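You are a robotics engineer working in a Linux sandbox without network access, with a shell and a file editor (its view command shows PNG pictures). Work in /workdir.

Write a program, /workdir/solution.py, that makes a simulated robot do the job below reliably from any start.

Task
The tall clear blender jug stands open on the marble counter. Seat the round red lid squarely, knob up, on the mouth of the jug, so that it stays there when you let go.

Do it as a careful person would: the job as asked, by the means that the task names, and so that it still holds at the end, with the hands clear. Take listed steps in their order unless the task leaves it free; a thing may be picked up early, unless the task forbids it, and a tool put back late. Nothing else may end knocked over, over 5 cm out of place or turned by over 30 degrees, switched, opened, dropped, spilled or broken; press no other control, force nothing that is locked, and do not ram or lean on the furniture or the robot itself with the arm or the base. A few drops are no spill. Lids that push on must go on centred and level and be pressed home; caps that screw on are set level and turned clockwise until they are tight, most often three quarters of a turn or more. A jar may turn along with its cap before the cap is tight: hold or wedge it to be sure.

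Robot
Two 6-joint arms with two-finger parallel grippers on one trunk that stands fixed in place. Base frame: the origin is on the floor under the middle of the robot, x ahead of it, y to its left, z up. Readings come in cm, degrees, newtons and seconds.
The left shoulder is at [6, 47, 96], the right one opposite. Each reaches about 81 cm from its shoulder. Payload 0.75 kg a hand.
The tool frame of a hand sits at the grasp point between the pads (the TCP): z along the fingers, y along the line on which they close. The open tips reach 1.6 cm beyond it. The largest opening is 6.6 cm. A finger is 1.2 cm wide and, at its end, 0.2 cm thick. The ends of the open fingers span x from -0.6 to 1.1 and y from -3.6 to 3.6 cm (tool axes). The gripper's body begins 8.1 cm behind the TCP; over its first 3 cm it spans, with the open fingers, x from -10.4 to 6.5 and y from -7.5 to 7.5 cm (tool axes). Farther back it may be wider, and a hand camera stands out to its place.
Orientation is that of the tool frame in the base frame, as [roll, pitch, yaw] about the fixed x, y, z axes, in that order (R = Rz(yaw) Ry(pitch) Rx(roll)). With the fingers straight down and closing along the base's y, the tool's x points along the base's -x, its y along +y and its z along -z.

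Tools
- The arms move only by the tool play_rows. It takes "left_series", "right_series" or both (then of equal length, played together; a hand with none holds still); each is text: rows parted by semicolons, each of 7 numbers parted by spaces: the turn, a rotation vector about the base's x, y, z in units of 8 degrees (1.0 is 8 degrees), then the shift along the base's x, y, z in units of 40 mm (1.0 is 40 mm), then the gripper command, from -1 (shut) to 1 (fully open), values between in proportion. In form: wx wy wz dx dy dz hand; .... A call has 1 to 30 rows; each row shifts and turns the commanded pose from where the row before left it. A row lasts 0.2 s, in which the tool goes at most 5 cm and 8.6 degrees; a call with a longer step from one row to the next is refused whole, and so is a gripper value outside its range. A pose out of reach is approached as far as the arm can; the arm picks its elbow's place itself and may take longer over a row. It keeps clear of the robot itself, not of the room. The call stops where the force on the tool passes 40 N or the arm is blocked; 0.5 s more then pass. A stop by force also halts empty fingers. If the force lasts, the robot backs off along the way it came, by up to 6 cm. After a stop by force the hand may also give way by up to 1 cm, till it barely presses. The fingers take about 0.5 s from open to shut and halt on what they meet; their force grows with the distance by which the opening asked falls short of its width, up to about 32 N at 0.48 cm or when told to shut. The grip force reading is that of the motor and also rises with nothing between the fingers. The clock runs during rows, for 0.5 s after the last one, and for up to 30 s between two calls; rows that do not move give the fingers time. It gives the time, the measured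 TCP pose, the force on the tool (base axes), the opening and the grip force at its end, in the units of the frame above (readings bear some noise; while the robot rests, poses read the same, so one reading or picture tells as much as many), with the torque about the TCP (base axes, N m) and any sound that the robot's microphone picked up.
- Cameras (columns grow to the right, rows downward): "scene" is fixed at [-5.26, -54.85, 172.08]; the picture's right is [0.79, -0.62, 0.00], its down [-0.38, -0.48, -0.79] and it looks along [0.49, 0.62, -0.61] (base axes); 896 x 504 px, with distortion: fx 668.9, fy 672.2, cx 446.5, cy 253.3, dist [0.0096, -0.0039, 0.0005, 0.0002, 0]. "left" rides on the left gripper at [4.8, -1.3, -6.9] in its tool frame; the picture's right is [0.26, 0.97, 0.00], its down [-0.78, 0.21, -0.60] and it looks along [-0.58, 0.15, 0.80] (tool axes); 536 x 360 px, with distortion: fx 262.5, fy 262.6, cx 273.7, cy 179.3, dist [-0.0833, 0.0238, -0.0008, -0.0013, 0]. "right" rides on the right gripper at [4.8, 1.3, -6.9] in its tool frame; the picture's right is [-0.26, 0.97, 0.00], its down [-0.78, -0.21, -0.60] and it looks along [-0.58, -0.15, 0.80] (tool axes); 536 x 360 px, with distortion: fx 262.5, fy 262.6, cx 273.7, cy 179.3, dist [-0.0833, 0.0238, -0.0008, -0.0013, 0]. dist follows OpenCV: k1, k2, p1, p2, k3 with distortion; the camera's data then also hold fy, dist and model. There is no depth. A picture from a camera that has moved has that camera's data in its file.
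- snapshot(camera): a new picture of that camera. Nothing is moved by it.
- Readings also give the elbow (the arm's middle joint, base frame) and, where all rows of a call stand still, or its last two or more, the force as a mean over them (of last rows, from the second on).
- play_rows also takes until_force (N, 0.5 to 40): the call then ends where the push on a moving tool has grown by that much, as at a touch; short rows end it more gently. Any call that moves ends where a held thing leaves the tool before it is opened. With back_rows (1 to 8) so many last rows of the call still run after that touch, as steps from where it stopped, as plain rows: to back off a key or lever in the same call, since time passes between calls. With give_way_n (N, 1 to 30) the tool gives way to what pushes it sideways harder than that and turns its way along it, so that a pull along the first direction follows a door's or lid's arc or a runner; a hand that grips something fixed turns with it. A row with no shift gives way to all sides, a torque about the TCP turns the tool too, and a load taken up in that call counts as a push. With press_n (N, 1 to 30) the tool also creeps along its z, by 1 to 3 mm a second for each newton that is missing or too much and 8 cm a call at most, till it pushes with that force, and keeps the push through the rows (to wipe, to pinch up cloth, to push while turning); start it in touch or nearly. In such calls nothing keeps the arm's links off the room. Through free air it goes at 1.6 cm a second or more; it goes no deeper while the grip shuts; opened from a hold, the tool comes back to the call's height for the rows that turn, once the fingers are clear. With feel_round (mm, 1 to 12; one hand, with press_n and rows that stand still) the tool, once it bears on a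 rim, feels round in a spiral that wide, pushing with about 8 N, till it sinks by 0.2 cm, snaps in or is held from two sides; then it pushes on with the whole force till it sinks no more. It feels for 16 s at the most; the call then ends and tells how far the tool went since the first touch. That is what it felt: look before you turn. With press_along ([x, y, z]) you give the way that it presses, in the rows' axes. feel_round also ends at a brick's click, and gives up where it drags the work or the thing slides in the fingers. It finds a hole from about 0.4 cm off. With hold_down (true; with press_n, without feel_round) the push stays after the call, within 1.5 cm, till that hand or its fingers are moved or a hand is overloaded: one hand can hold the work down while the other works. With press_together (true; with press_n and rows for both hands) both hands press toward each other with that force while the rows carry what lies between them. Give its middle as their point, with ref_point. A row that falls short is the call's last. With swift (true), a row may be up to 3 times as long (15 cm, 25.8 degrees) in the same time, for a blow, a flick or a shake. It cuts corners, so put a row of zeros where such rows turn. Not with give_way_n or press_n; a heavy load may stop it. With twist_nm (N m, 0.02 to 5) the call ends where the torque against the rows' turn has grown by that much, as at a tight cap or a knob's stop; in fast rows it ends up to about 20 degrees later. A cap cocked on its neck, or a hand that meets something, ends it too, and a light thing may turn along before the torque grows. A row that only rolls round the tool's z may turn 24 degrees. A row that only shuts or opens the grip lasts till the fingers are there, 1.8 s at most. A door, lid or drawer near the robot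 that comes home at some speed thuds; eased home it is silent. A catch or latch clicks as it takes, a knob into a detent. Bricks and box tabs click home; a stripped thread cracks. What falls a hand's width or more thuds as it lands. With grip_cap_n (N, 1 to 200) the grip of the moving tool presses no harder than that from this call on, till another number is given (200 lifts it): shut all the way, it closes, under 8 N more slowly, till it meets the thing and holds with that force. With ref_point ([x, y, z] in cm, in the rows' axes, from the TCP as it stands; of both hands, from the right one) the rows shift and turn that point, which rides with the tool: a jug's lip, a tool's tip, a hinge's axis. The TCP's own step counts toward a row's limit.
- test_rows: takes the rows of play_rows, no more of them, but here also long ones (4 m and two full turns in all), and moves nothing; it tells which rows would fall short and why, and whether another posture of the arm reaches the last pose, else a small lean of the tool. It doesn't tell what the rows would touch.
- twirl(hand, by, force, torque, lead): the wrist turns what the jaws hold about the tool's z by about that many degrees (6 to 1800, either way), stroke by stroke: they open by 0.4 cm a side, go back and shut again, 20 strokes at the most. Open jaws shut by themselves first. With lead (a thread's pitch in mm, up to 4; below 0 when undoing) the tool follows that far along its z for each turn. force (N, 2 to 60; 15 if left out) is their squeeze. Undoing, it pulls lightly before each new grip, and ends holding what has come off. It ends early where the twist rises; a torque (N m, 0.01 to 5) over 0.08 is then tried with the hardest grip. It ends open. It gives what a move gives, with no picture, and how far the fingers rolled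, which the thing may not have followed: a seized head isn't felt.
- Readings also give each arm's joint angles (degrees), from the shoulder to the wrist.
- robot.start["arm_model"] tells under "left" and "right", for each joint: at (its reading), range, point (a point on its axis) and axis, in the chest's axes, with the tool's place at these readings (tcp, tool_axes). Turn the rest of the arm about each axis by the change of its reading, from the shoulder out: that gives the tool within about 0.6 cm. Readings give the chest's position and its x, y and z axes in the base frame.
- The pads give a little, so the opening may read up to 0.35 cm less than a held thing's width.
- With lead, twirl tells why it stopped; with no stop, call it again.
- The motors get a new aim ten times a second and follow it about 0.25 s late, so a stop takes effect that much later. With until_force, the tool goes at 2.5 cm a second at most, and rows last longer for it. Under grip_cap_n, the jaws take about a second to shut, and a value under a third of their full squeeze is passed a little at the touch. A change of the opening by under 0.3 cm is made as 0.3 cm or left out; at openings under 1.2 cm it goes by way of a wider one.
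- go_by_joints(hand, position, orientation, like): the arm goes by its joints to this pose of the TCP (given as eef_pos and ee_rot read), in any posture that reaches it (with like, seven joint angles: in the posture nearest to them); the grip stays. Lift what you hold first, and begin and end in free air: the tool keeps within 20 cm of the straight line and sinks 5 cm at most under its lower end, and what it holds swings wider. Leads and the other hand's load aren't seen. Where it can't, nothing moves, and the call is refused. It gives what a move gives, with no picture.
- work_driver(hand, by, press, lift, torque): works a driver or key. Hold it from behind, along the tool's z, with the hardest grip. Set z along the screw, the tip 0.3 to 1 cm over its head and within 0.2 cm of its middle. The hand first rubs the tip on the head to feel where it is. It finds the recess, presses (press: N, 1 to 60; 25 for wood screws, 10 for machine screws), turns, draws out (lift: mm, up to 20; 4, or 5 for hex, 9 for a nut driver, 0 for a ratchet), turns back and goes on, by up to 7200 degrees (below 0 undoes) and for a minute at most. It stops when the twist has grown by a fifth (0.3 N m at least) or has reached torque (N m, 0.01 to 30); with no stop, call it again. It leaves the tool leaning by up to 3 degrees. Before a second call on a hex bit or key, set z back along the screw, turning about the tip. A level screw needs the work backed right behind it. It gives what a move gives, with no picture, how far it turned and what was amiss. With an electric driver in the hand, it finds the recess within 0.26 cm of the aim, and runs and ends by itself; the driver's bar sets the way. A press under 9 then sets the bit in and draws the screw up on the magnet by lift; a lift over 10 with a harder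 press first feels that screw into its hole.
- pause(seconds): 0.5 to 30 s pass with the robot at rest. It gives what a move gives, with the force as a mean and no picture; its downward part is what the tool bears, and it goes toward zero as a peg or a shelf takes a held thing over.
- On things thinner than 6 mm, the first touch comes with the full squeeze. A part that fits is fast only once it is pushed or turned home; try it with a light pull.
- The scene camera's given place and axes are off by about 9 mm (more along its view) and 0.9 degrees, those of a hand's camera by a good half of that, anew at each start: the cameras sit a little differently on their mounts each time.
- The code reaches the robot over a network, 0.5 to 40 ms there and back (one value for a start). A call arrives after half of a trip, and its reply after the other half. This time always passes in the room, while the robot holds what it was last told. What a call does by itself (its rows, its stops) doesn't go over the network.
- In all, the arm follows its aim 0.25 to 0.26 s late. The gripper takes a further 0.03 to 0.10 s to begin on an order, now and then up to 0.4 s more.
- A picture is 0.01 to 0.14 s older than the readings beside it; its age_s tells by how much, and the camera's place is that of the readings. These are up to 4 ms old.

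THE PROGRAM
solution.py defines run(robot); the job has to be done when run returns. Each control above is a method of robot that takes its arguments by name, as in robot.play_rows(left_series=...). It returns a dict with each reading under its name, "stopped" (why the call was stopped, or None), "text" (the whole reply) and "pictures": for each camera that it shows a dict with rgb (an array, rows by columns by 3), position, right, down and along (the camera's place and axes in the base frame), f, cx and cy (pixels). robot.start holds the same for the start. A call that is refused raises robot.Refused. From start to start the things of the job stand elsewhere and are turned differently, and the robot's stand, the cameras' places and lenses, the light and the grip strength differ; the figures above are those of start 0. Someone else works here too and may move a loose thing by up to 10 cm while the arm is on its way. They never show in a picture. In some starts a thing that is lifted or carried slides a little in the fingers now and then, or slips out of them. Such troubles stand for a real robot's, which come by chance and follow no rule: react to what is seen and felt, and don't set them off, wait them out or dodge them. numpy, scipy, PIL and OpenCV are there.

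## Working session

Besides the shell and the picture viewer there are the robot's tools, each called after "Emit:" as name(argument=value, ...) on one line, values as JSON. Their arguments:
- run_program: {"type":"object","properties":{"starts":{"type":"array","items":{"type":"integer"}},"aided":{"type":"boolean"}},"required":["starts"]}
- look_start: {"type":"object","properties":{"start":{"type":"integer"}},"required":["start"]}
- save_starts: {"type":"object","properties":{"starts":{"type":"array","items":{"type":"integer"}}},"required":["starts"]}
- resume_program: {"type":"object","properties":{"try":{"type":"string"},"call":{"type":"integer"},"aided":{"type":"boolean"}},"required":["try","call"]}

Start 0 reads:
t: 0.0
left_eef_pos: [30.01, 47.01, 115.84]
left_ee_rot: [180.0, -0.4, -180.0]
left_wrist_force: [0.3, -0.5, 0.2]
left_moment: [0.04, -0.01, -0.03]
left_opening: 6.59
left_grasp_force: 0.0
left_joint angles: [0.0, -19.3, 0.0, 90.8, 0.1, 108.9, 0.0]
left_elbow: [1.71, 46.98, 126.29]
right_eef_pos: [30.06, -47.01, 115.85]
right_ee_rot: [-179.9, -0.3, 179.8]
right_wrist_force: [-1.0, 0.3, -1.6]
right_moment: [-0.01, 0.01, -0.01]
right_opening: 6.59
right_grasp_force: 0.1
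right_joint angles: [0.0, -19.2, 0.0, 90.7, -0.1, 108.9, 0.2]
right_elbow: [1.69, -47.0, 126.31]
chest position: [0.01, -0.02, 95.99]
chest axes: [[1.0, 0.0, 0.0], [0.0, 1.0, 0.0], [0.0, 0.0, 1.0]]
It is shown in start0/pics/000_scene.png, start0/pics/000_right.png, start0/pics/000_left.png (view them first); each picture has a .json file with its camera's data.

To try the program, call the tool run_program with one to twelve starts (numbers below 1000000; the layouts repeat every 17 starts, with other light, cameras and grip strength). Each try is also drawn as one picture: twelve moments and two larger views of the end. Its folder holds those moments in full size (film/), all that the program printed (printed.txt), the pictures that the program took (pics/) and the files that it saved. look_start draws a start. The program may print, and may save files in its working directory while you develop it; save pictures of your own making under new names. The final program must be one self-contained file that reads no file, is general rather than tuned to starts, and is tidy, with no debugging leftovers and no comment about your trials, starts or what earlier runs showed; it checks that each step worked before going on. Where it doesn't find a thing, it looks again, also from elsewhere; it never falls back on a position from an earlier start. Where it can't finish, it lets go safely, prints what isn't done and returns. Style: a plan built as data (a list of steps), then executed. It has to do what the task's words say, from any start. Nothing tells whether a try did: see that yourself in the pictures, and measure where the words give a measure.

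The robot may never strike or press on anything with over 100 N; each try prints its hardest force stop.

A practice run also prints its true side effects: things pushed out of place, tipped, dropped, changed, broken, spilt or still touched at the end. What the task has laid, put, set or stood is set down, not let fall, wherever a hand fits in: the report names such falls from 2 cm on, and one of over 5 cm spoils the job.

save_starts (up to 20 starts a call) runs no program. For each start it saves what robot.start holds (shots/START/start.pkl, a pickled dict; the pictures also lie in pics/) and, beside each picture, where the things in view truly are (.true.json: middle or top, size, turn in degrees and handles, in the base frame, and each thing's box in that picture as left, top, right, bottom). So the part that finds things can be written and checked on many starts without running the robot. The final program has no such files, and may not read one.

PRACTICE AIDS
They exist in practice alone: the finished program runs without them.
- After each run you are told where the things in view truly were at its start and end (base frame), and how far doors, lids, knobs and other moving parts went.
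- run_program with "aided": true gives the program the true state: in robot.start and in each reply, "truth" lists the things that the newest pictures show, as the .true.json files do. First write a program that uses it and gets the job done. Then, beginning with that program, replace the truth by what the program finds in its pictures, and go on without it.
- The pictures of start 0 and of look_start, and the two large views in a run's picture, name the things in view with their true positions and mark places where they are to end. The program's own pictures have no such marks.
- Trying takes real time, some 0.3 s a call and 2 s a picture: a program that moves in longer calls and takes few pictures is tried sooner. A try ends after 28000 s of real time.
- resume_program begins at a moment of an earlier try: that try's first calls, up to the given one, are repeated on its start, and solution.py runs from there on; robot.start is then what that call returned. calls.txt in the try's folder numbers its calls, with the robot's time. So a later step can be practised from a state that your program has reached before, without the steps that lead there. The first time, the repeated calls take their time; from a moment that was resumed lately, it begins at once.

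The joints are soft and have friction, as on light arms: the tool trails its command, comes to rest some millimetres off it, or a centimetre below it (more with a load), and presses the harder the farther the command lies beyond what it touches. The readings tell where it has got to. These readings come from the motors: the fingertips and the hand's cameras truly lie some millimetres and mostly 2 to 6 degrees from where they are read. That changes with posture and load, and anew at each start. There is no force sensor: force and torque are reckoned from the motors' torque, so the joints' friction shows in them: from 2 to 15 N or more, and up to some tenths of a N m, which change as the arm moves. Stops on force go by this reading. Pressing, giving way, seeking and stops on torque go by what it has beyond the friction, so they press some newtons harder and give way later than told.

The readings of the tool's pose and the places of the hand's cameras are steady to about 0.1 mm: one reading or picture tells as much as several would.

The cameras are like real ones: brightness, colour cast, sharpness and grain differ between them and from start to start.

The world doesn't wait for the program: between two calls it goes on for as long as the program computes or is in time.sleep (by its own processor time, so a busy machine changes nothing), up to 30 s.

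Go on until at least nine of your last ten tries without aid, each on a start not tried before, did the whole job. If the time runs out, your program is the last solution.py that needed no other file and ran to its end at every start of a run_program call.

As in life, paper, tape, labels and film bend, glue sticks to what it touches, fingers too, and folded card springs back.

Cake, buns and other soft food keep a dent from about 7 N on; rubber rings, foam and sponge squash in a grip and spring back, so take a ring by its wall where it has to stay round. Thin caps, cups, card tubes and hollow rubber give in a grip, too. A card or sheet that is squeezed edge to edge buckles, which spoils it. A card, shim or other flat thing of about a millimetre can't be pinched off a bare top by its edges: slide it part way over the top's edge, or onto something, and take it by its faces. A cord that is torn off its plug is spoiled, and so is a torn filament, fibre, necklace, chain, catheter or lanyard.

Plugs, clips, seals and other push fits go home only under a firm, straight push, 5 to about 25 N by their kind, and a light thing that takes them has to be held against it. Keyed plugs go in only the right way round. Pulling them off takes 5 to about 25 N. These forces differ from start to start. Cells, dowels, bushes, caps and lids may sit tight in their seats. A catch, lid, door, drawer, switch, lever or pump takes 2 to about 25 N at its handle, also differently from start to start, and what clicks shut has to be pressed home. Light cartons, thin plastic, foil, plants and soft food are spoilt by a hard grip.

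```bash
cd /workdir; ls -laR . | head -50; cat start0/pics/*.json; nproc; free -g; python3 -c "import cv2, scipy, numpy; print(cv2.__version__, scipy.__version__, numpy.__version__)"
```

```text
.:
total 16
drwxr-xr-x  4 agent agent 4096 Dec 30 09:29 .
drwxr-xr-x 22 root  root  4096 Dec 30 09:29 ..
drwxr-xr-x  2 agent agent 4096 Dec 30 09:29 pics
drwxr-xr-x  3 agent agent 4096 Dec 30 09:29 start0

./pics:
total 8
drwxr-xr-x 2 agent agent 4096 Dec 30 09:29 .
drwxr-xr-x 4 agent agent 4096 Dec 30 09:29 ..

./start0:
total 12
drwxr-xr-x 3 agent agent 4096 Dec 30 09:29 .
drwxr-xr-x 4 agent agent 4096 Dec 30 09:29 ..
drwxr-xr-x 2 agent agent 4096 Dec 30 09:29 pics

./start0/pics:
total 1228
drwxr-xr-x 2 agent agent   4096 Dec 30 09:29 .
drwxr-xr-x 3 agent agent   4096 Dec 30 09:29 ..
-rw-r--r-- 1 agent agent    275 Jan  1  1970 000_left.json
-rw-r--r-- 1 agent agent 264993 Jan  1  1970 000_left.png
-rw-r--r-- 1 agent agent    278 Jan  1  1970 000_right.json
-rw-r--r-- 1 agent agent 259363 Jan  1  1970 000_right.png
-rw-r--r-- 1 agent agent    274 Jan  1  1970 000_scene.json
-rw-r--r-- 1 agent agent 705026 Jan  1  1970 000_scene.png
{"position": [25.31, 45.83, 122.75], "right": [-0.2558, 0.9668, 0.0007], "down": [0.7788, 0.2057, 0.5926], "along": [0.5727, 0.152, -0.8055], "f": 262.5, "cx": 273.7, "cy": 179.3, "fy": 262.6, "dist": [-0.0833, 0.0238, -0.0008, -0.0013, 0], "model": "radial", "age_s": 0.029}{"position": [25.44, -45.68, 122.85], "right": [0.2601, 0.9656, -0.0023], "down": [0.7774, -0.208, 0.5936], "along": [0.5727, -0.1562, -0.8047], "f": 262.5, "cx": 273.7, "cy": 179.3, "fy": 262.6, "dist": [-0.0833, 0.0238, -0.0008, -0.0013, 0], "model": "radial", "age_s": 0.015}{"position": [-5.26, -54.85, 172.08], "right": [0.785, -0.6195, 0.0], "down": [-0.3765, -0.4771, -0.7941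], "along": [0.4919, 0.6234, -0.6078], "f": 668.9, "cx": 446.5, "cy": 253.3, "fy": 672.2, "dist": [0.0096, -0.0039, 0.0005, 0.0002, 0], "model": "radial", "age_s": 0.029}2
               total        used        free      shared  buff/cache   available
Mem:               3           0           3           0           0           3
Swap:              0           0           0
4.12.0 1.16.1 2.3.5
```

View /workdir/start0/pics/000_scene.png

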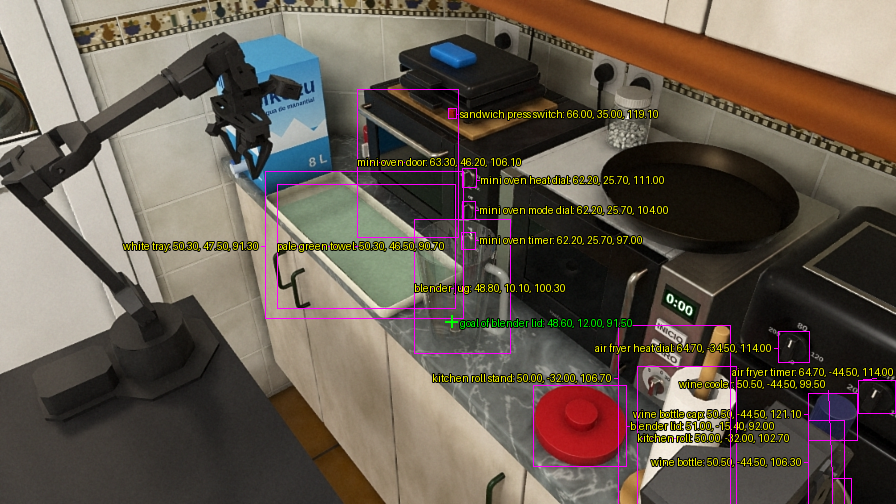

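View /workdir/start0/pics/000_right.png

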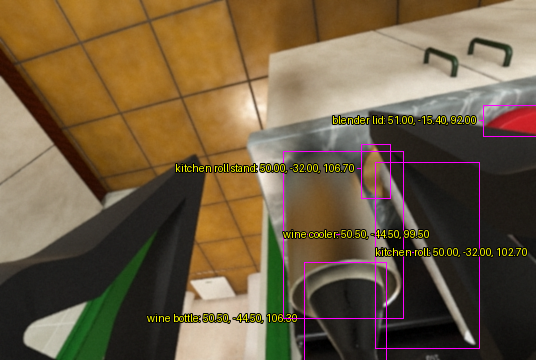

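View /workdir/start0/pics/000_left.png

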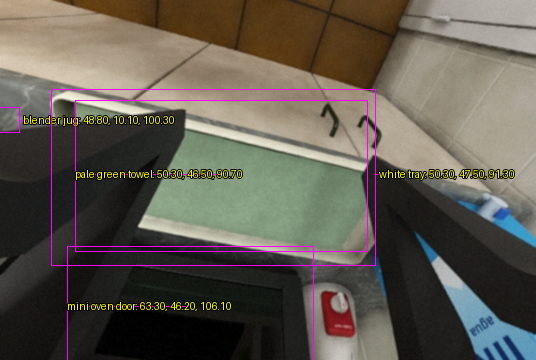

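Emit:
save_starts(starts=[0,1,2,3,4,5,6,7,8,9,10,11,12,13,14,15,16,17,18,19])

```text
shots/0: start.pkl, pics/000_scene.true.json, pics/000_right.true.json, pics/000_left.true.json
shots/1: start.pkl, pics/000_scene.true.json, pics/000_right.true.json, pics/000_left.true.json
shots/2: start.pkl, pics/000_scene.true.json, pics/000_right.true.json, pics/000_left.true.json
shots/3: start.pkl, pics/000_scene.true.json, pics/000_right.true.json, pics/000_left.true.json
shots/4: start.pkl, pics/000_scene.true.json, pics/000_right.true.json, pics/000_left.true.json
shots/5: start.pkl, pics/000_scene.true.json, pics/000_right.true.json, pics/000_left.true.json
shots/6: start.pkl, pics/000_scene.true.json, pics/000_right.true.json, pics/000_left.true.json
shots/7: start.pkl, pics/000_scene.true.json, pics/000_right.true.json, pics/000_left.true.json
shots/8: start.pkl, pics/000_scene.true.json, pics/000_right.true.json, pics/000_left.true.json
shots/9: start.pkl, pics/000_scene.true.json, pics/000_right.true.json, pics/000_left.true.json
shots/10: start.pkl, pics/000_scene.true.json, pics/000_right.true.json, pics/000_left.true.json
shots/11: start.pkl, pics/000_scene.true.json, pics/000_right.true.json, pics/000_left.true.json
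shots/12: start.pkl, pics/000_scene.true.json, pics/000_right.true.json, pics/000_left.true.json
shots/13: start.pkl, pics/000_scene.true.json, pics/000_right.true.json, pics/000_left.true.json
shots/14: start.pkl, pics/000_scene.true.json, pics/000_right.true.json, pics/000_left.true.json
shots/15: start.pkl, pics/000_scene.true.json, pics/000_right.true.json, pics/000_left.true.json
shots/16: start.pkl, pics/000_scene.true.json, pics/000_right.true.json, pics/000_left.true.json
shots/17: start.pkl, pics/000_scene.true.json, pics/000_right.true.json, pics/000_left.true.json
shots/18: start.pkl, pics/000_scene.true.json, pics/000_right.true.json, pics/000_left.true.json
shots/19: start.pkl, pics/000_scene.true.json, pics/000_right.true.json, pics/000_left.true.json
```

```bash
cd /workdir; ls shots/0 shots/0/pics; cat shots/0/pics/000_scene.true.json; echo; python3 -c "
import pickle
s=pickle.load(open('shots/0/start.pkl','rb'))
for k,v in s.items():
    if k=='pictures':
        for c,p in v.items(): print(c,{a:(b.shape if a=='rgb' else b) for a,b in p.items()})
    else: print(k,v)
"
```

```text
shots/0:
pics
start.pkl

shots/0/pics:
000_left.json
000_left.png
000_left.true.json
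000_right.json
000_right.png
000_right.true.json
000_scene.json
000_scene.png
000_scene.true.json
{"time_s": 0.0, "things": [{"name": "blender lid", "centre": [51.0, -15.4, 92.0], "size": [13.8, 13.8, 4.0], "yaw": 15.0, "tilt": 0, "foot_top_z": [90.0, 94.0], "box": [533, 385, 626, 466]}, {"name": "blender jug", "centre": [48.8, 10.1, 100.3], "size": [13.2, 17.1, 20.5], "yaw": -175.0, "tilt": 0, "foot_top_z": [90.0, 110.5], "box": [414, 219, 510, 353]}, {"name": "wine bottle cap", "centre": [50.5, -44.5, 121.1], "size": [3.4, 3.4, 3.0], "yaw": -90.0, "tilt": 1, "foot_top_z": [119.5, 122.6], "box": [808, 393, 857, 440]}, {"name": "wine bottle", "centre": [50.5, -44.5, 106.3], "size": [7.6, 7.6, 31.8], "yaw": -90.0, "tilt": 0, "foot_top_z": [90.4, 122.2], "box": [808, 420, 844, 509]}, {"name": "wine cooler", "centre": [50.5, -44.5, 99.5], "size": [11.2, 11.2, 19.0], "yaw": -90.0, "tilt": 0, "foot_top_z": [90.0, 109.0], "box": [832, 478, 851, 509]}, {"name": "kitchen roll", "centre": [50.0, -32.0, 102.7], "size": [7.2, 7.2, 23.0], "yaw": -90.0, "tilt": 0, "foot_top_z": [91.2, 114.2], "box": [637, 366, 736, 509]}, {"name": "kitchen roll stand", "centre": [50.0, -32.0, 106.7], "size": [12.0, 12.0, 33.5], "yaw": -90.0, "tilt": 0, "foot_top_z": [90.0, 123.5], "box": [618, 325, 730, 509]}, {"name": "pale green towel", "centre": [50.3, 46.5, 90.7], "corners": [[58.8, 24.9, 90.7], [58.7, 68.1, 90.7], [41.8, 68.2, 90.7], [41.8, 24.8, 90.7]], "top_z": 91.0, "own_corners": [[41.8, 68.2, 90.7], [41.8, 24.8, 90.7], [58.8, 24.9, 90.7], [58.7, 68.1, 90.7]], "lies_open": 1.0, "box": [277, 184, 455, 308]}, {"name": "white tray", "centre": [50.3, 47.5, 91.3], "size": [49.0, 19.5, 2.6], "yaw": -90.0, "tilt": 0, "foot_top_z": [90.0, 92.6], "box": [265, 171, 463, 318]}, {"name": "air fryer timer",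 "centre": [64.7, -44.5, 114.0], "handles": [[64.2, -44.5, 114.0]], "moves": "turns", "axis": [1.0, 0.0, 0.0], "pivot": [65.5, -44.5, 114.0], "now": 0.0, "shut_open": [0.0, 240.0], "box": [858, 380, 895, 413]}, {"name": "mini oven door", "centre": [63.3, 46.2, 106.1], "handles": [[60.1, 46.3, 112.8]], "moves": "turns", "axis": [0.0, -1.0, 0.0], "pivot": [63.5, 41.5, 94.7], "now": 0.0, "shut_open": [0.0, 80.0], "box": [357, 89, 458, 237]}, {"name": "air fryer heat dial", "centre": [64.7, -34.5, 114.0], "handles": [[64.2, -34.5, 114.0]], "moves": "turns", "axis": [1.0, 0.0, 0.0], "pivot": [65.5, -34.5, 114.0], "now": 0.0, "shut_open": [0.0, 270.0], "box": [778, 331, 809, 362]}, {"name": "sandwich press switch", "centre": [66.0, 35.0, 119.1], "handles": [[65.6, 35.0, 119.2]], "moves": "turns", "axis": [0.0, 1.0, 0.0], "pivot": [66.5, 35.0, 119.2], "now": -0.0, "shut_open": [0.0, 20.0], "box": [448, 108, 456, 118]}, {"name": "mini oven heat dial", "centre": [62.2, 25.7, 111.0], "handles": [[61.7, 25.7, 111.0]], "moves": "turns", "axis": [1.0, 0.0, 0.0], "pivot": [63.0, 25.7, 111.0], "now": 0.0, "shut_open": [0.0, 250.0], "box": [462, 168, 476, 187]}, {"name": "mini oven mode dial", "centre": [62.2, 25.7, 104.0], "handles": [[61.7, 25.7, 104.0]], "moves": "turns", "axis": [1.0, 0.0, 0.0], "pivot": [63.0, 25.7, 104.0], "now": 0.0, "shut_open": [0.0, 120.0], "box": [462, 201, 475, 219]}, {"name": "mini oven timer", "centre": [62.2, 25.7, 97.0], "handles": [[61.7, 25.7, 97.0]], "moves": "turns", "axis": [1.0, 0.0, 0.0], "pivot": [63.0, 25.7, 97.0], "now": 0.0, "shut_open": [0.0, 240.0], "box": [461, 232, 475, 249]}]}
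stopped None
text t: 0.0
left_eef_pos: [30.01, 47.01, 115.84]
left_ee_rot: [180.0, -0.4, -180.0]
left_wrist_force: [0.3, -0.5, 0.2]
left_moment: [0.04, -0.01, -0.03]
left_opening: 6.59
left_grasp_force: 0.0
left_joint angles: [0.0, -19.3, 0.0, 90.8, 0.1, 108.9, 0.0]
left_elbow: [1.71, 46.98, 126.29]
right_eef_pos: [30.06, -47.01, 115.85]
right_ee_rot: [-179.9, -0.3, 179.8]
right_wrist_force: [-1.0, 0.3, -1.6]
right_moment: [-0.01, 0.01, -0.01]
right_opening: 6.59
right_grasp_force: 0.1
right_joint angles: [0.0, -19.2, 0.0, 90.7, -0.1, 108.9, 0.2]
right_elbow: [1.69, -47.0, 126.31]
chest position: [0.01, -0.02, 95.99]
chest axes: [[1.0, 0.0, 0.0], [0.0, 1.0, 0.0], [0.0, 0.0, 1.0]]
t 0.0
left_eef_pos [30.01, 47.01, 115.84]
left_ee_rot [180.0, -0.4, -180.0]
left_wrist_force [0.3, -0.5, 0.2]
left_moment [0.04, -0.01, -0.03]
left_opening 6.59
left_grasp_force 0.0
left_joint angles [0.0, -19.3, 0.0, 90.8, 0.1, 108.9, 0.0]
left_elbow [1.71, 46.98, 126.29]
right_eef_pos [30.06, -47.01, 115.85]
right_ee_rot [-179.9, -0.3, 179.8]
right_wrist_force [-1.0, 0.3, -1.6]
right_moment [-0.01, 0.01, -0.01]
right_opening 6.59
right_grasp_force 0.1
right_joint angles [0.0, -19.2, 0.0, 90.7, -0.1, 108.9, 0.2]
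right_elbow [1.69, -47.0, 126.31]
chest position [0.01, -0.02, 95.99]
chest axes [[1.0, 0.0, 0.0], [0.0, 1.0, 0.0], [0.0, 0.0, 1.0]]
scene {'position': array([ -5.26, -54.85, 172.08]), 'right': array([ 0.785 , -0.6195,  0.    ]), 'down': array([-0.3765, -0.4771, -0.7941]), 'along': array([ 0.4919,  0.6234, -0.6078]), 'f': 668.9, 'cx': 446.5, 'cy': 253.3, 'fy': 672.2, 'dist': array([ 0.0096, -0.0039,  0.0005,  0.0002,  0.    ]), 'model': 'radial', 'age_s': 0.029, 'rgb': (504, 896, 3)}
right {'position': array([ 25.44, -45.68, 122.85]), 'right': array([ 0.2601,  0.9656, -0.0023]), 'down': array([ 0.7774, -0.208 ,  0.5936]), 'along': array([ 0.5727, -0.1562, -0.8047]), 'f': 262.5, 'cx': 273.7, 'cy': 179.3, 'fy': 262.6, 'dist': array([-0.0833,  0.0238, -0.0008, -0.0013,  0.    ]), 'model': 'radial', 'age_s': 0.015, 'rgb': (360, 536, 3)}
left {'position': array([ 25.31,  45.83, 122.75]), 'right': array([-2.558e-01,  9.668e-01,  7.000e-04]), 'down': array([0.7788, 0.2057, 0.5926]), 'along': array([ 0.5727,  0.152 , -0.8055]), 'f': 262.5, 'cx': 273.7, 'cy': 179.3, 'fy': 262.6, 'dist': array([-0.0833,  0.0238, -0.0008, -0.0013,  0.    ]), 'model': 'radial', 'age_s': 0.029, 'rgb': (360, 536, 3)}
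arm_model {'left': {'at': [-0.04, -19.32, 0.0, 90.81, 0.05, 108.91, -0.04], 'range': [[-175.0, 175.0], [-104.0, 70.0], [0.0, 0.0], [2.0, 178.0], [-175.0, 175.0], [-105.0, 126.0], [-175.0, 175.0]], 'point': [[6.0, 47.0, -4.8], [6.0, 47.0, 0.0], [6.0, 47.0, 0.0], [1.7, 47.0, 30.28], [20.66, 47.01, 36.63], [30.15, 47.02, 39.8], [30.07, 47.01, 29.33]], 'axis': [[0.0, 0.0, -1.0], [-0.0007, 1.0, 0.0], [0.0, 0.0, 0.0], [-0.0007, 1.0, 0.0], [-0.9483, -0.0006, -0.3174], [-0.0004, 1.0, -0.0008], [0.007, 0.0008, 1.0]], 'slides': [False, False, False, False, False, False, False], 'tcp': [30.01, 47.0, 19.83], 'tool_axes': [[-1.0, -0.0004, 0.0063], [-0.0004, 1.0, -0.0008], [-0.0063, -0.0008, -1.0]]}, 'right': {'at': [0.02, -19.23, 0.0, 90.71, -0.07, 108.87, 0.16], 'range': [[-175.0, 175.0], [-104.0, 70.0], [0.0, 0.0], [2.0, 178.0], [-175.0, 175.0], [-105.0, 126.0], [-175.0, 175.0]], 'point': [[6.0, -47.0, -4.81], [6.0, -47.0, 0.0], [6.0, -47.0, 0.0], [1.74, -47.0, 30.29], [20.7, -47.0, 36.64], [30.19, -46.99, 39.82], [30.12, -47.0, 29.35]], 'axis': [[0.0, 0.0, 1.0], [-0.0003, 1.0, 0.0], [0.0, 0.0, 0.0], [-0.0003, 1.0, 0.0], [0.9482, 0.0003, 0.3177], [0.0001, 1.0, -0.0011], [-0.0059, -0.0011, -1.0]], 'slides': [False, False, False, False, False, False, False], 'tcp': [30.07, -47.02, 19.85], 'tool_axes': [[-1.0, 0.0038, 0.0051], [0.0037, 1.0, -0.0012], [-0.0051, -0.0011, -1.0]]}}
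```

View /workdir/shots/0/pics/000_scene.png

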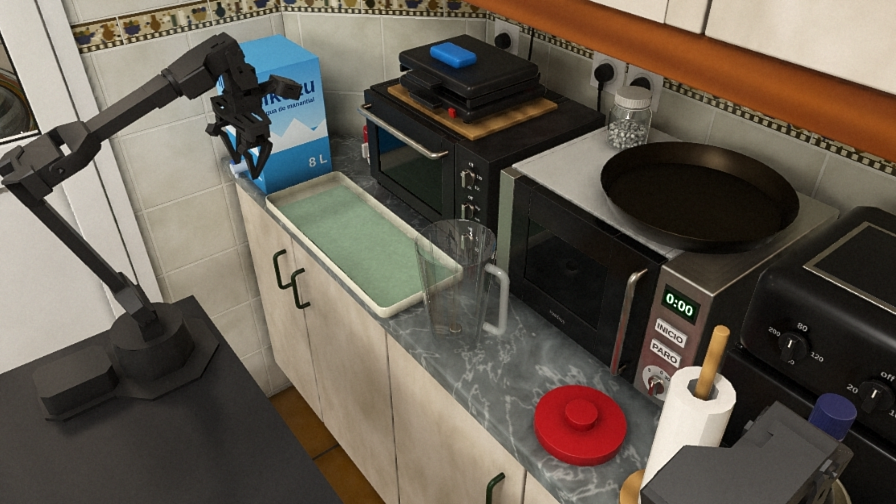

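```bash
cd /workdir; mkdir -p tmp; cat > tmp/ov.py <<'E'
import json,pickle,numpy as np,cv2
ims=[]
for s in range(20):
    t=json.load(open(f'shots/{s}/pics/000_scene.true.json'))
    st=pickle.load(open(f'shots/{s}/start.pkl','rb'))
    d={x['name']:x for x in t['things']}
    out=f"{s:2d} "
    for n in ['blender lid','blender jug','kitchen roll stand','white tray']:
        if n in d: out+=f"| {n[-5:]} {d[n]['centre']} {d[n]['size'] if 'bl' in n else ''} {d[n]['yaw']} {d[n]['foot_top_z'] if 'bl' in n else ''}"
    print(out)
    p=st['pictures']['scene']
    print('     cam',p['position'],p['along'],p['f'], st['right_eef_pos'], st['chest position'])
    im=p['rgb'][:,:,::-1].copy()
    cv2.putText(im,str(s),(10,40),0,1.4,(0,255,255),3)
    ims.append(cv2.resize(im,(597,336),interpolation=cv2.INTER_AREA))
for k in range(2):
    g=ims[k*9:k*9+9]
    cv2.imwrite(f'tmp/ov{k}.png',np.vstack([np.hstack(g[i*3:i*3+3]) for i in range(3)]))
E
python3 tmp/ov.py
```

```text
 0 | r lid [51.0, -15.4, 92.0] [13.8, 13.8, 4.0] 15.0 [90.0, 94.0]| r jug [48.8, 10.1, 100.3] [13.2, 17.1, 20.5] -175.0 [90.0, 110.5]| stand [50.0, -32.0, 106.7]  -90.0 |  tray [50.3, 47.5, 91.3]  -90.0 
     cam [ -5.26 -54.85 172.08] [ 0.4919  0.6234 -0.6078] 668.9 [30.06, -47.01, 115.85] [0.01, -0.02, 95.99]
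 1 | r lid [50.2, -14.4, 92.0] [13.8, 13.8, 4.0] 86.0 [90.0, 94.0]| r jug [47.8, 4.6, 100.3] [13.2, 17.1, 20.5] 87.0 [90.0, 110.5]| stand [50.0, -37.0, 106.7]  -90.0 |  tray [50.3, 42.5, 91.3]  -90.0 
     cam [ 59.67 -68.29 173.66] [-0.3013  0.6537 -0.6942] 621.5 [30.05, -46.98, 115.8] [-0.0, 0.0, 95.99]
 2 | r lid [47.0, -8.0, 92.0] [13.8, 13.8, 4.0] -102.0 [90.0, 94.0]| r jug [47.4, 11.6, 100.3] [13.2, 17.1, 20.5] -180.0 [90.0, 110.5]| stand [45.0, -32.0, 106.7]  -90.0 |  tray [45.3, 47.5, 91.3]  -90.0 
     cam [ 29.91 -69.86 173.25] [ 0.0954  0.7749 -0.6249] 668.9 [30.06, -47.04, 115.81] [-0.0, -0.0, 96.0]
 3 | r lid [49.5, -14.4, 92.0] [13.8, 13.8, 4.0] -151.0 [90.0, 94.0]| r jug [52.9, 3.0, 100.3] [13.2, 17.1, 20.5] -90.0 [90.0, 110.5]| stand [50.0, -37.0, 106.7]  -90.0 |  tray [50.3, 42.5, 91.3]  -90.0 
     cam [-17.39 -46.22 167.74] [ 0.6088  0.5504 -0.5714] 668.9 [30.05, -46.98, 115.78] [-0.01, -0.01, 95.99]
 4 | r lid [44.3, -14.0, 92.0] [13.8, 13.8, 4.0] -11.0 [90.0, 94.0]| r jug [44.9, 2.9, 100.3] [13.2, 17.1, 20.5] 89.0 [90.0, 110.5]| stand [45.0, -32.0, 106.7]  -90.0 |  tray [45.3, 47.5, 91.3]  -90.0 
     cam [ -9.13 -55.92 170.54] [ 0.5624  0.5226 -0.6407] 618.3 [30.05, -47.0, 115.78] [-0.0, 0.03, 96.0]
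 5 | r lid [45.3, -10.9, 92.0] [13.8, 13.8, 4.0] -8.0 [90.0, 94.0]| r jug [46.3, 8.5, 100.3] [13.2, 17.1, 20.5] 108.0 [90.0, 110.5]| stand [45.0, -32.0, 106.7]  -90.0 |  tray [45.3, 47.5, 91.3]  -90.0 
     cam [ 13.48 -63.51 176.14] [ 0.2593  0.713  -0.6515] 668.9 [30.07, -46.99, 115.84] [-0.02, 0.0, 96.0]
 6 | r lid [38.8, -19.9, 92.0] [13.8, 13.8, 4.0] -101.0 [90.0, 94.0]| r jug [42.0, 1.6, 100.3] [13.2, 17.1, 20.5] 169.0 [90.0, 110.5]| stand [40.0, -37.0, 106.7]  -90.0 |  tray [40.3, 42.5, 91.3]  -90.0 
     cam [ 37.4   52.12 189.01] [-0.0729 -0.6473 -0.7588] 668.9 [30.03, -46.95, 115.84] [0.01, -0.01, 96.01]
 7 | r lid [48.6, -7.3, 92.0] [13.8, 13.8, 4.0] 86.0 [90.0, 94.0]| r jug [47.9, 8.0, 100.3] [13.2, 17.1, 20.5] -90.0 [90.0, 110.5]| stand [45.0, -32.0, 106.7]  -90.0 |  tray [45.3, 47.5, 91.3]  -90.0 
     cam [ 15.46 -47.31 189.46] [ 0.2557  0.5668 -0.7832] 668.9 [30.05, -47.03, 115.84] [-0.0, -0.02, 96.01]
 8 | r lid [50.8, -8.8, 92.0] [13.8, 13.8, 4.0] -173.0 [90.0, 94.0]| r jug [50.2, 12.7, 100.3] [13.2, 17.1, 20.5] 17.0 [90.0, 110.5]| stand [50.0, -27.0, 106.7]  -90.0 |  tray [50.3, 52.5, 91.3]  -90.0 
     cam [-14.11  50.32 167.2 ] [ 0.5551 -0.6157 -0.5593] 668.9 [30.08, -47.03, 115.78] [-0.0, 0.0, 96.02]
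 9 | r lid [45.5, -10.0, 92.0] [13.8, 13.8, 4.0] 130.0 [90.0, 94.0]| r jug [46.4, 14.9, 100.3] [13.2, 17.1, 20.5] 147.0 [90.0, 110.5]| stand [45.0, -27.0, 106.7]  -90.0 |  tray [45.3, 52.5, 91.3]  -90.0 
     cam [ 40.15  58.29 185.34] [-0.0394 -0.6464 -0.762 ] 661.7 [30.05, -47.01, 115.85] [-0.02, -0.0, 95.99]
10 | r lid [36.3, -9.2, 92.0] [13.8, 13.8, 4.0] -163.0 [90.0, 94.0]| r jug [34.7, 12.0, 100.3] [13.2, 17.1, 20.5] -65.0 [90.0, 110.5]| stand [35.0, -32.0, 106.7]  -90.0 |  tray [35.3, 47.5, 91.3]  -90.0 
     cam [ -8.97  71.13 158.9 ] [ 0.4787 -0.7105 -0.5158] 668.9 [30.03, -47.01, 115.84] [0.01, -0.01, 96.01]
11 | r lid [48.9, -16.4, 92.0] [13.8, 13.8, 4.0] -93.0 [90.0, 94.0]| r jug [43.1, 6.4, 100.3] [13.2, 17.1, 20.5] 97.0 [90.0, 110.5]| stand [45.0, -32.0, 106.7]  -90.0 |  tray [45.3, 47.5, 91.3]  -90.0 
     cam [ 25.15 -71.05 170.61] [ 0.1484  0.7628 -0.6294] 663.0 [30.06, -47.01, 115.79] [-0.01, -0.0, 95.97]
12 | r lid [42.3, -17.0, 92.0] [13.8, 13.8, 4.0] 179.0 [90.0, 94.0]| r jug [41.6, 7.3, 100.3] [13.2, 17.1, 20.5] -179.0 [90.0, 110.5]| stand [45.0, -37.0, 106.7]  -90.0 |  tray [45.3, 42.5, 91.3]  -90.0 
     cam [ 24.09  65.71 176.76] [ 0.0756 -0.7562 -0.65  ] 668.9 [30.07, -46.97, 115.84] [-0.0, -0.01, 96.01]
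13 | r lid [43.4, -14.6, 92.0] [13.8, 13.8, 4.0] 175.0 [90.0, 94.0]| r jug [44.0, 5.2, 100.3] [13.2, 17.1, 20.5] 166.0 [90.0, 110.5]| stand [45.0, -37.0, 106.7]  -90.0 |  tray [45.3, 42.5, 91.3]  -90.0 
     cam [ 15.56  56.01 183.59] [ 0.2044 -0.6659 -0.7175] 668.9 [30.07, -46.99, 115.84] [0.0, 0.01, 96.0]
14 | r lid [43.1, -7.5, 92.0] [13.8, 13.8, 4.0] -95.0 [90.0, 94.0]| r jug [47.8, 11.2, 100.3] [13.2, 17.1, 20.5] 167.0 [90.0, 110.5]| stand [45.0, -27.0, 106.7]  -90.0 |  tray [45.3, 52.5, 91.3]  -90.0 
     cam [-29.14  75.98 190.65] [ 0.5154 -0.575  -0.6354] 668.9 [30.03, -47.03, 115.85] [-0.01, -0.0, 95.99]
15 | r lid [47.7, -9.7, 92.0] [13.8, 13.8, 4.0] 80.0 [90.0, 94.0]| r jug [45.6, 7.1, 100.3] [13.2, 17.1, 20.5] 96.0 [90.0, 110.5]| stand [45.0, -32.0, 106.7]  -90.0 |  tray [45.3, 47.5, 91.3]  -90.0 
     cam [ 19.19 -50.32 189.12] [ 0.2207  0.5813 -0.7832] 668.9 [30.04, -47.0, 115.87] [-0.01, -0.01, 96.0]
16 | r lid [44.2, -10.6, 92.0] [13.8, 13.8, 4.0] 178.0 [90.0, 94.0]| r jug [45.5, 9.2, 100.3] [13.2, 17.1, 20.5] -16.0 [90.0, 110.5]| stand [45.0, -32.0, 106.7]  -90.0 |  tray [45.3, 47.5, 91.3]  -90.0 
     cam [ 25.61 -59.91 182.57] [ 0.1065  0.6681 -0.7364] 668.9 [30.04, -46.99, 115.82] [-0.01, -0.01, 95.99]
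17 | r lid [51.0, -15.4, 92.0] [13.8, 13.8, 4.0] 15.0 [90.0, 94.0]| r jug [48.8, 10.1, 100.3] [13.2, 17.1, 20.5] -175.0 [90.0, 110.5]| stand [50.0, -32.0, 106.7]  -90.0 |  tray [50.3, 47.5, 91.3]  -90.0 
     cam [ 10.78  64.58 172.97] [ 0.27   -0.611  -0.7442] 567.4 [30.06, -47.01, 115.83] [-0.01, -0.0, 95.99]
18 | r lid [50.2, -14.4, 92.0] [13.8, 13.8, 4.0] 86.0 [90.0, 94.0]| r jug [47.8, 4.6, 100.3] [13.2, 17.1, 20.5] 87.0 [90.0, 110.5]| stand [50.0, -37.0, 106.7]  -90.0 |  tray [50.3, 42.5, 91.3]  -90.0 
     cam [-29.08 -63.78 199.21] [ 0.5304  0.4926 -0.6899] 668.9 [30.06, -46.97, 115.81] [0.01, 0.01, 96.0]
19 | r lid [47.0, -8.0, 92.0] [13.8, 13.8, 4.0] -102.0 [90.0, 94.0]| r jug [47.4, 11.6, 100.3] [13.2, 17.1, 20.5] -180.0 [90.0, 110.5]| stand [45.0, -32.0, 106.7]  -90.0 |  tray [45.3, 47.5, 91.3]  -90.0 
     cam [ 32.21 -52.2  189.7 ] [ 0.0613  0.6053 -0.7936] 668.9 [30.04, -47.05, 115.81] [0.0, 0.0, 96.01]
```

View /workdir/tmp/ov0.png

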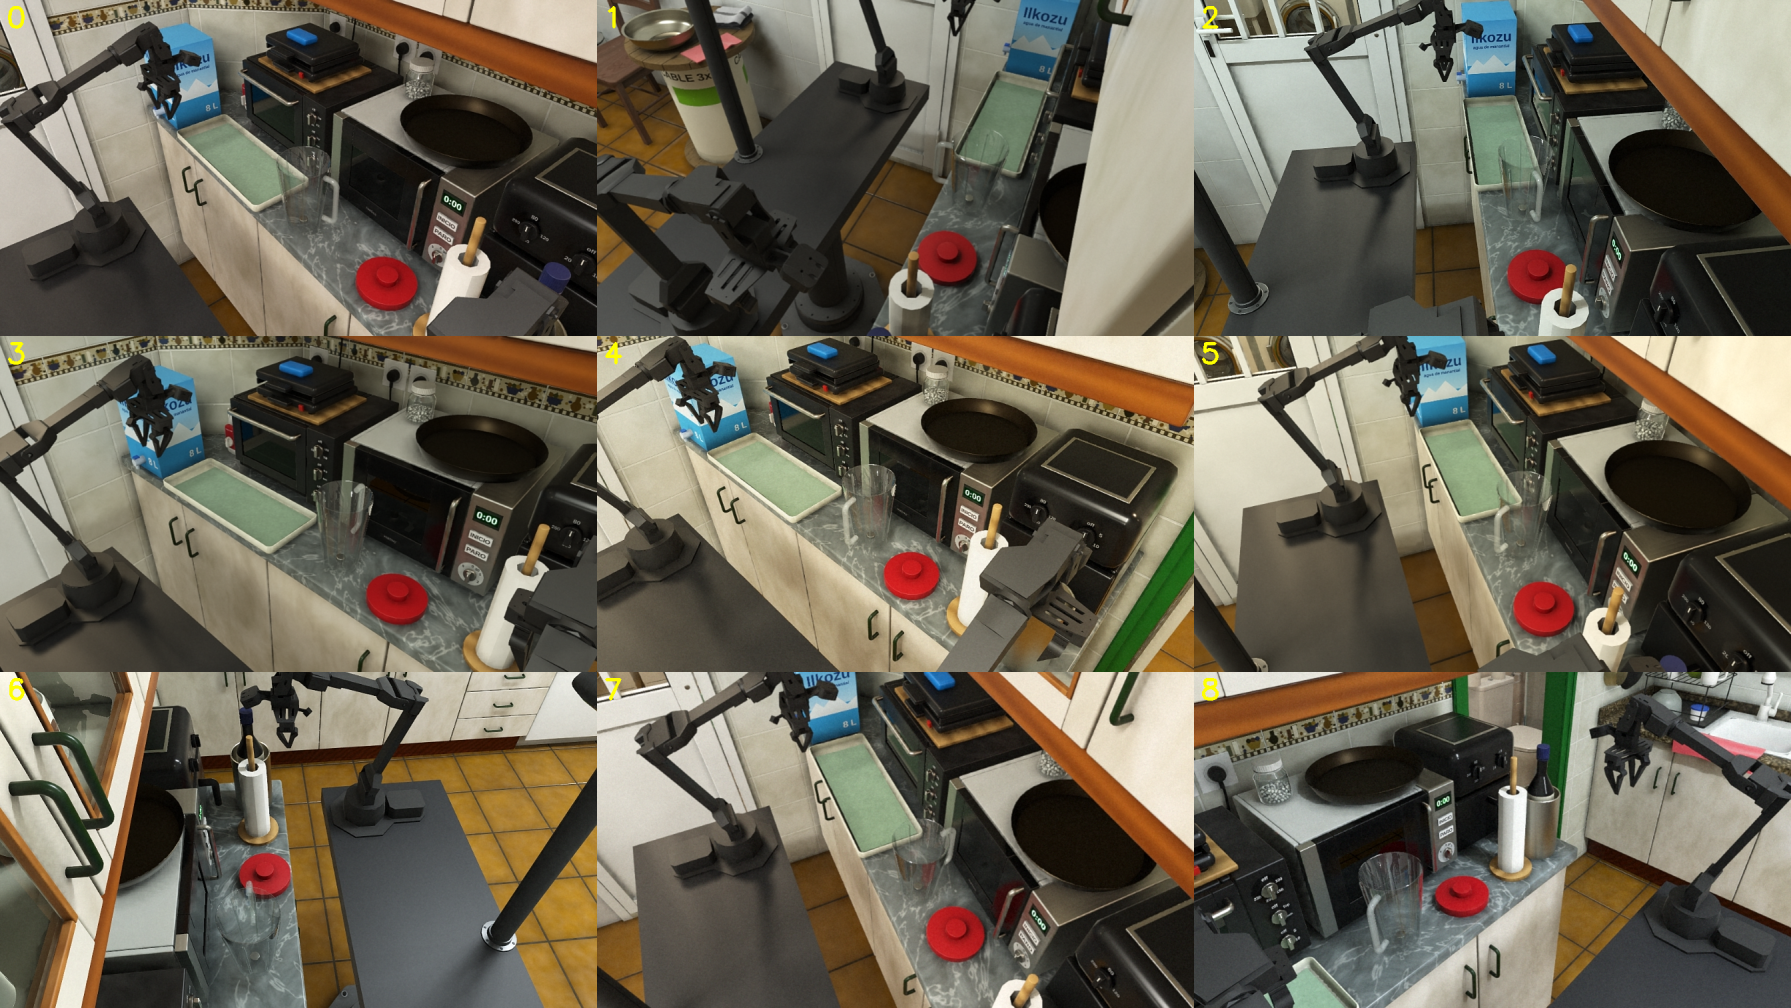

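View /workdir/tmp/ov1.png

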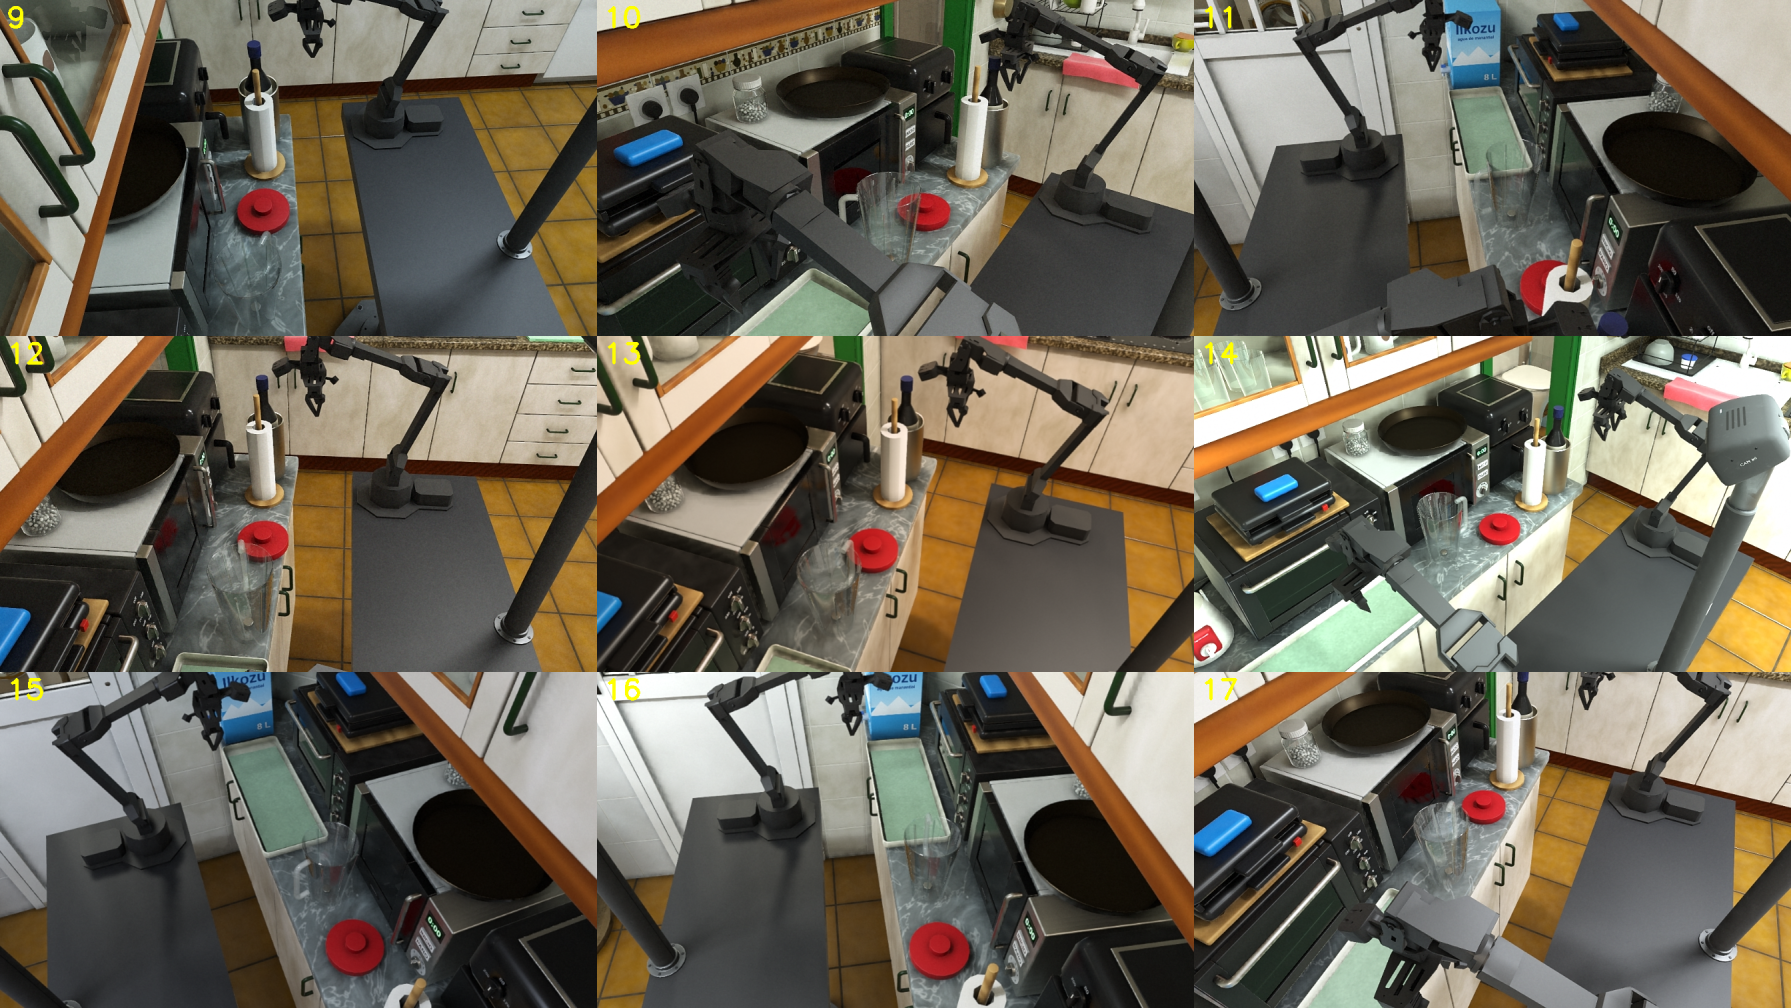

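```bash
cd /workdir; cat > tmp/zoom.py <<'E'
import json,pickle,numpy as np,cv2
for name,out,W in [('blender jug','tmp/zj.png',360),('blender lid','tmp/zl.png',300)]:
  ims=[]
  for s in range(20):
    t=json.load(open(f'shots/{s}/pics/000_scene.true.json'))
    st=pickle.load(open(f'shots/{s}/start.pkl','rb'))
    d={x['name']:x for x in t['things']}
    im=st['pictures']['scene']['rgb'][:,:,::-1].copy()
    b=d[name]['box']; cx=(b[0]+b[2])/2; cy=(b[1]+b[3])/2
    R=80 if 'jug' in name else 56
    c=cv2.getRectSubPix(im,(2*R,2*R),(cx,cy))
    c=cv2.resize(c,(W,W),interpolation=cv2.INTER_CUBIC)
    cv2.putText(c,str(s),(10,30),0,1,(0,255,255),2)
    ims.append(c)
  cv2.imwrite(out,np.vstack([np.hstack(ims[i*5:i*5+5]) for i in range(4)]))
E
python3 tmp/zoom.py
```

```text
(no output)
```

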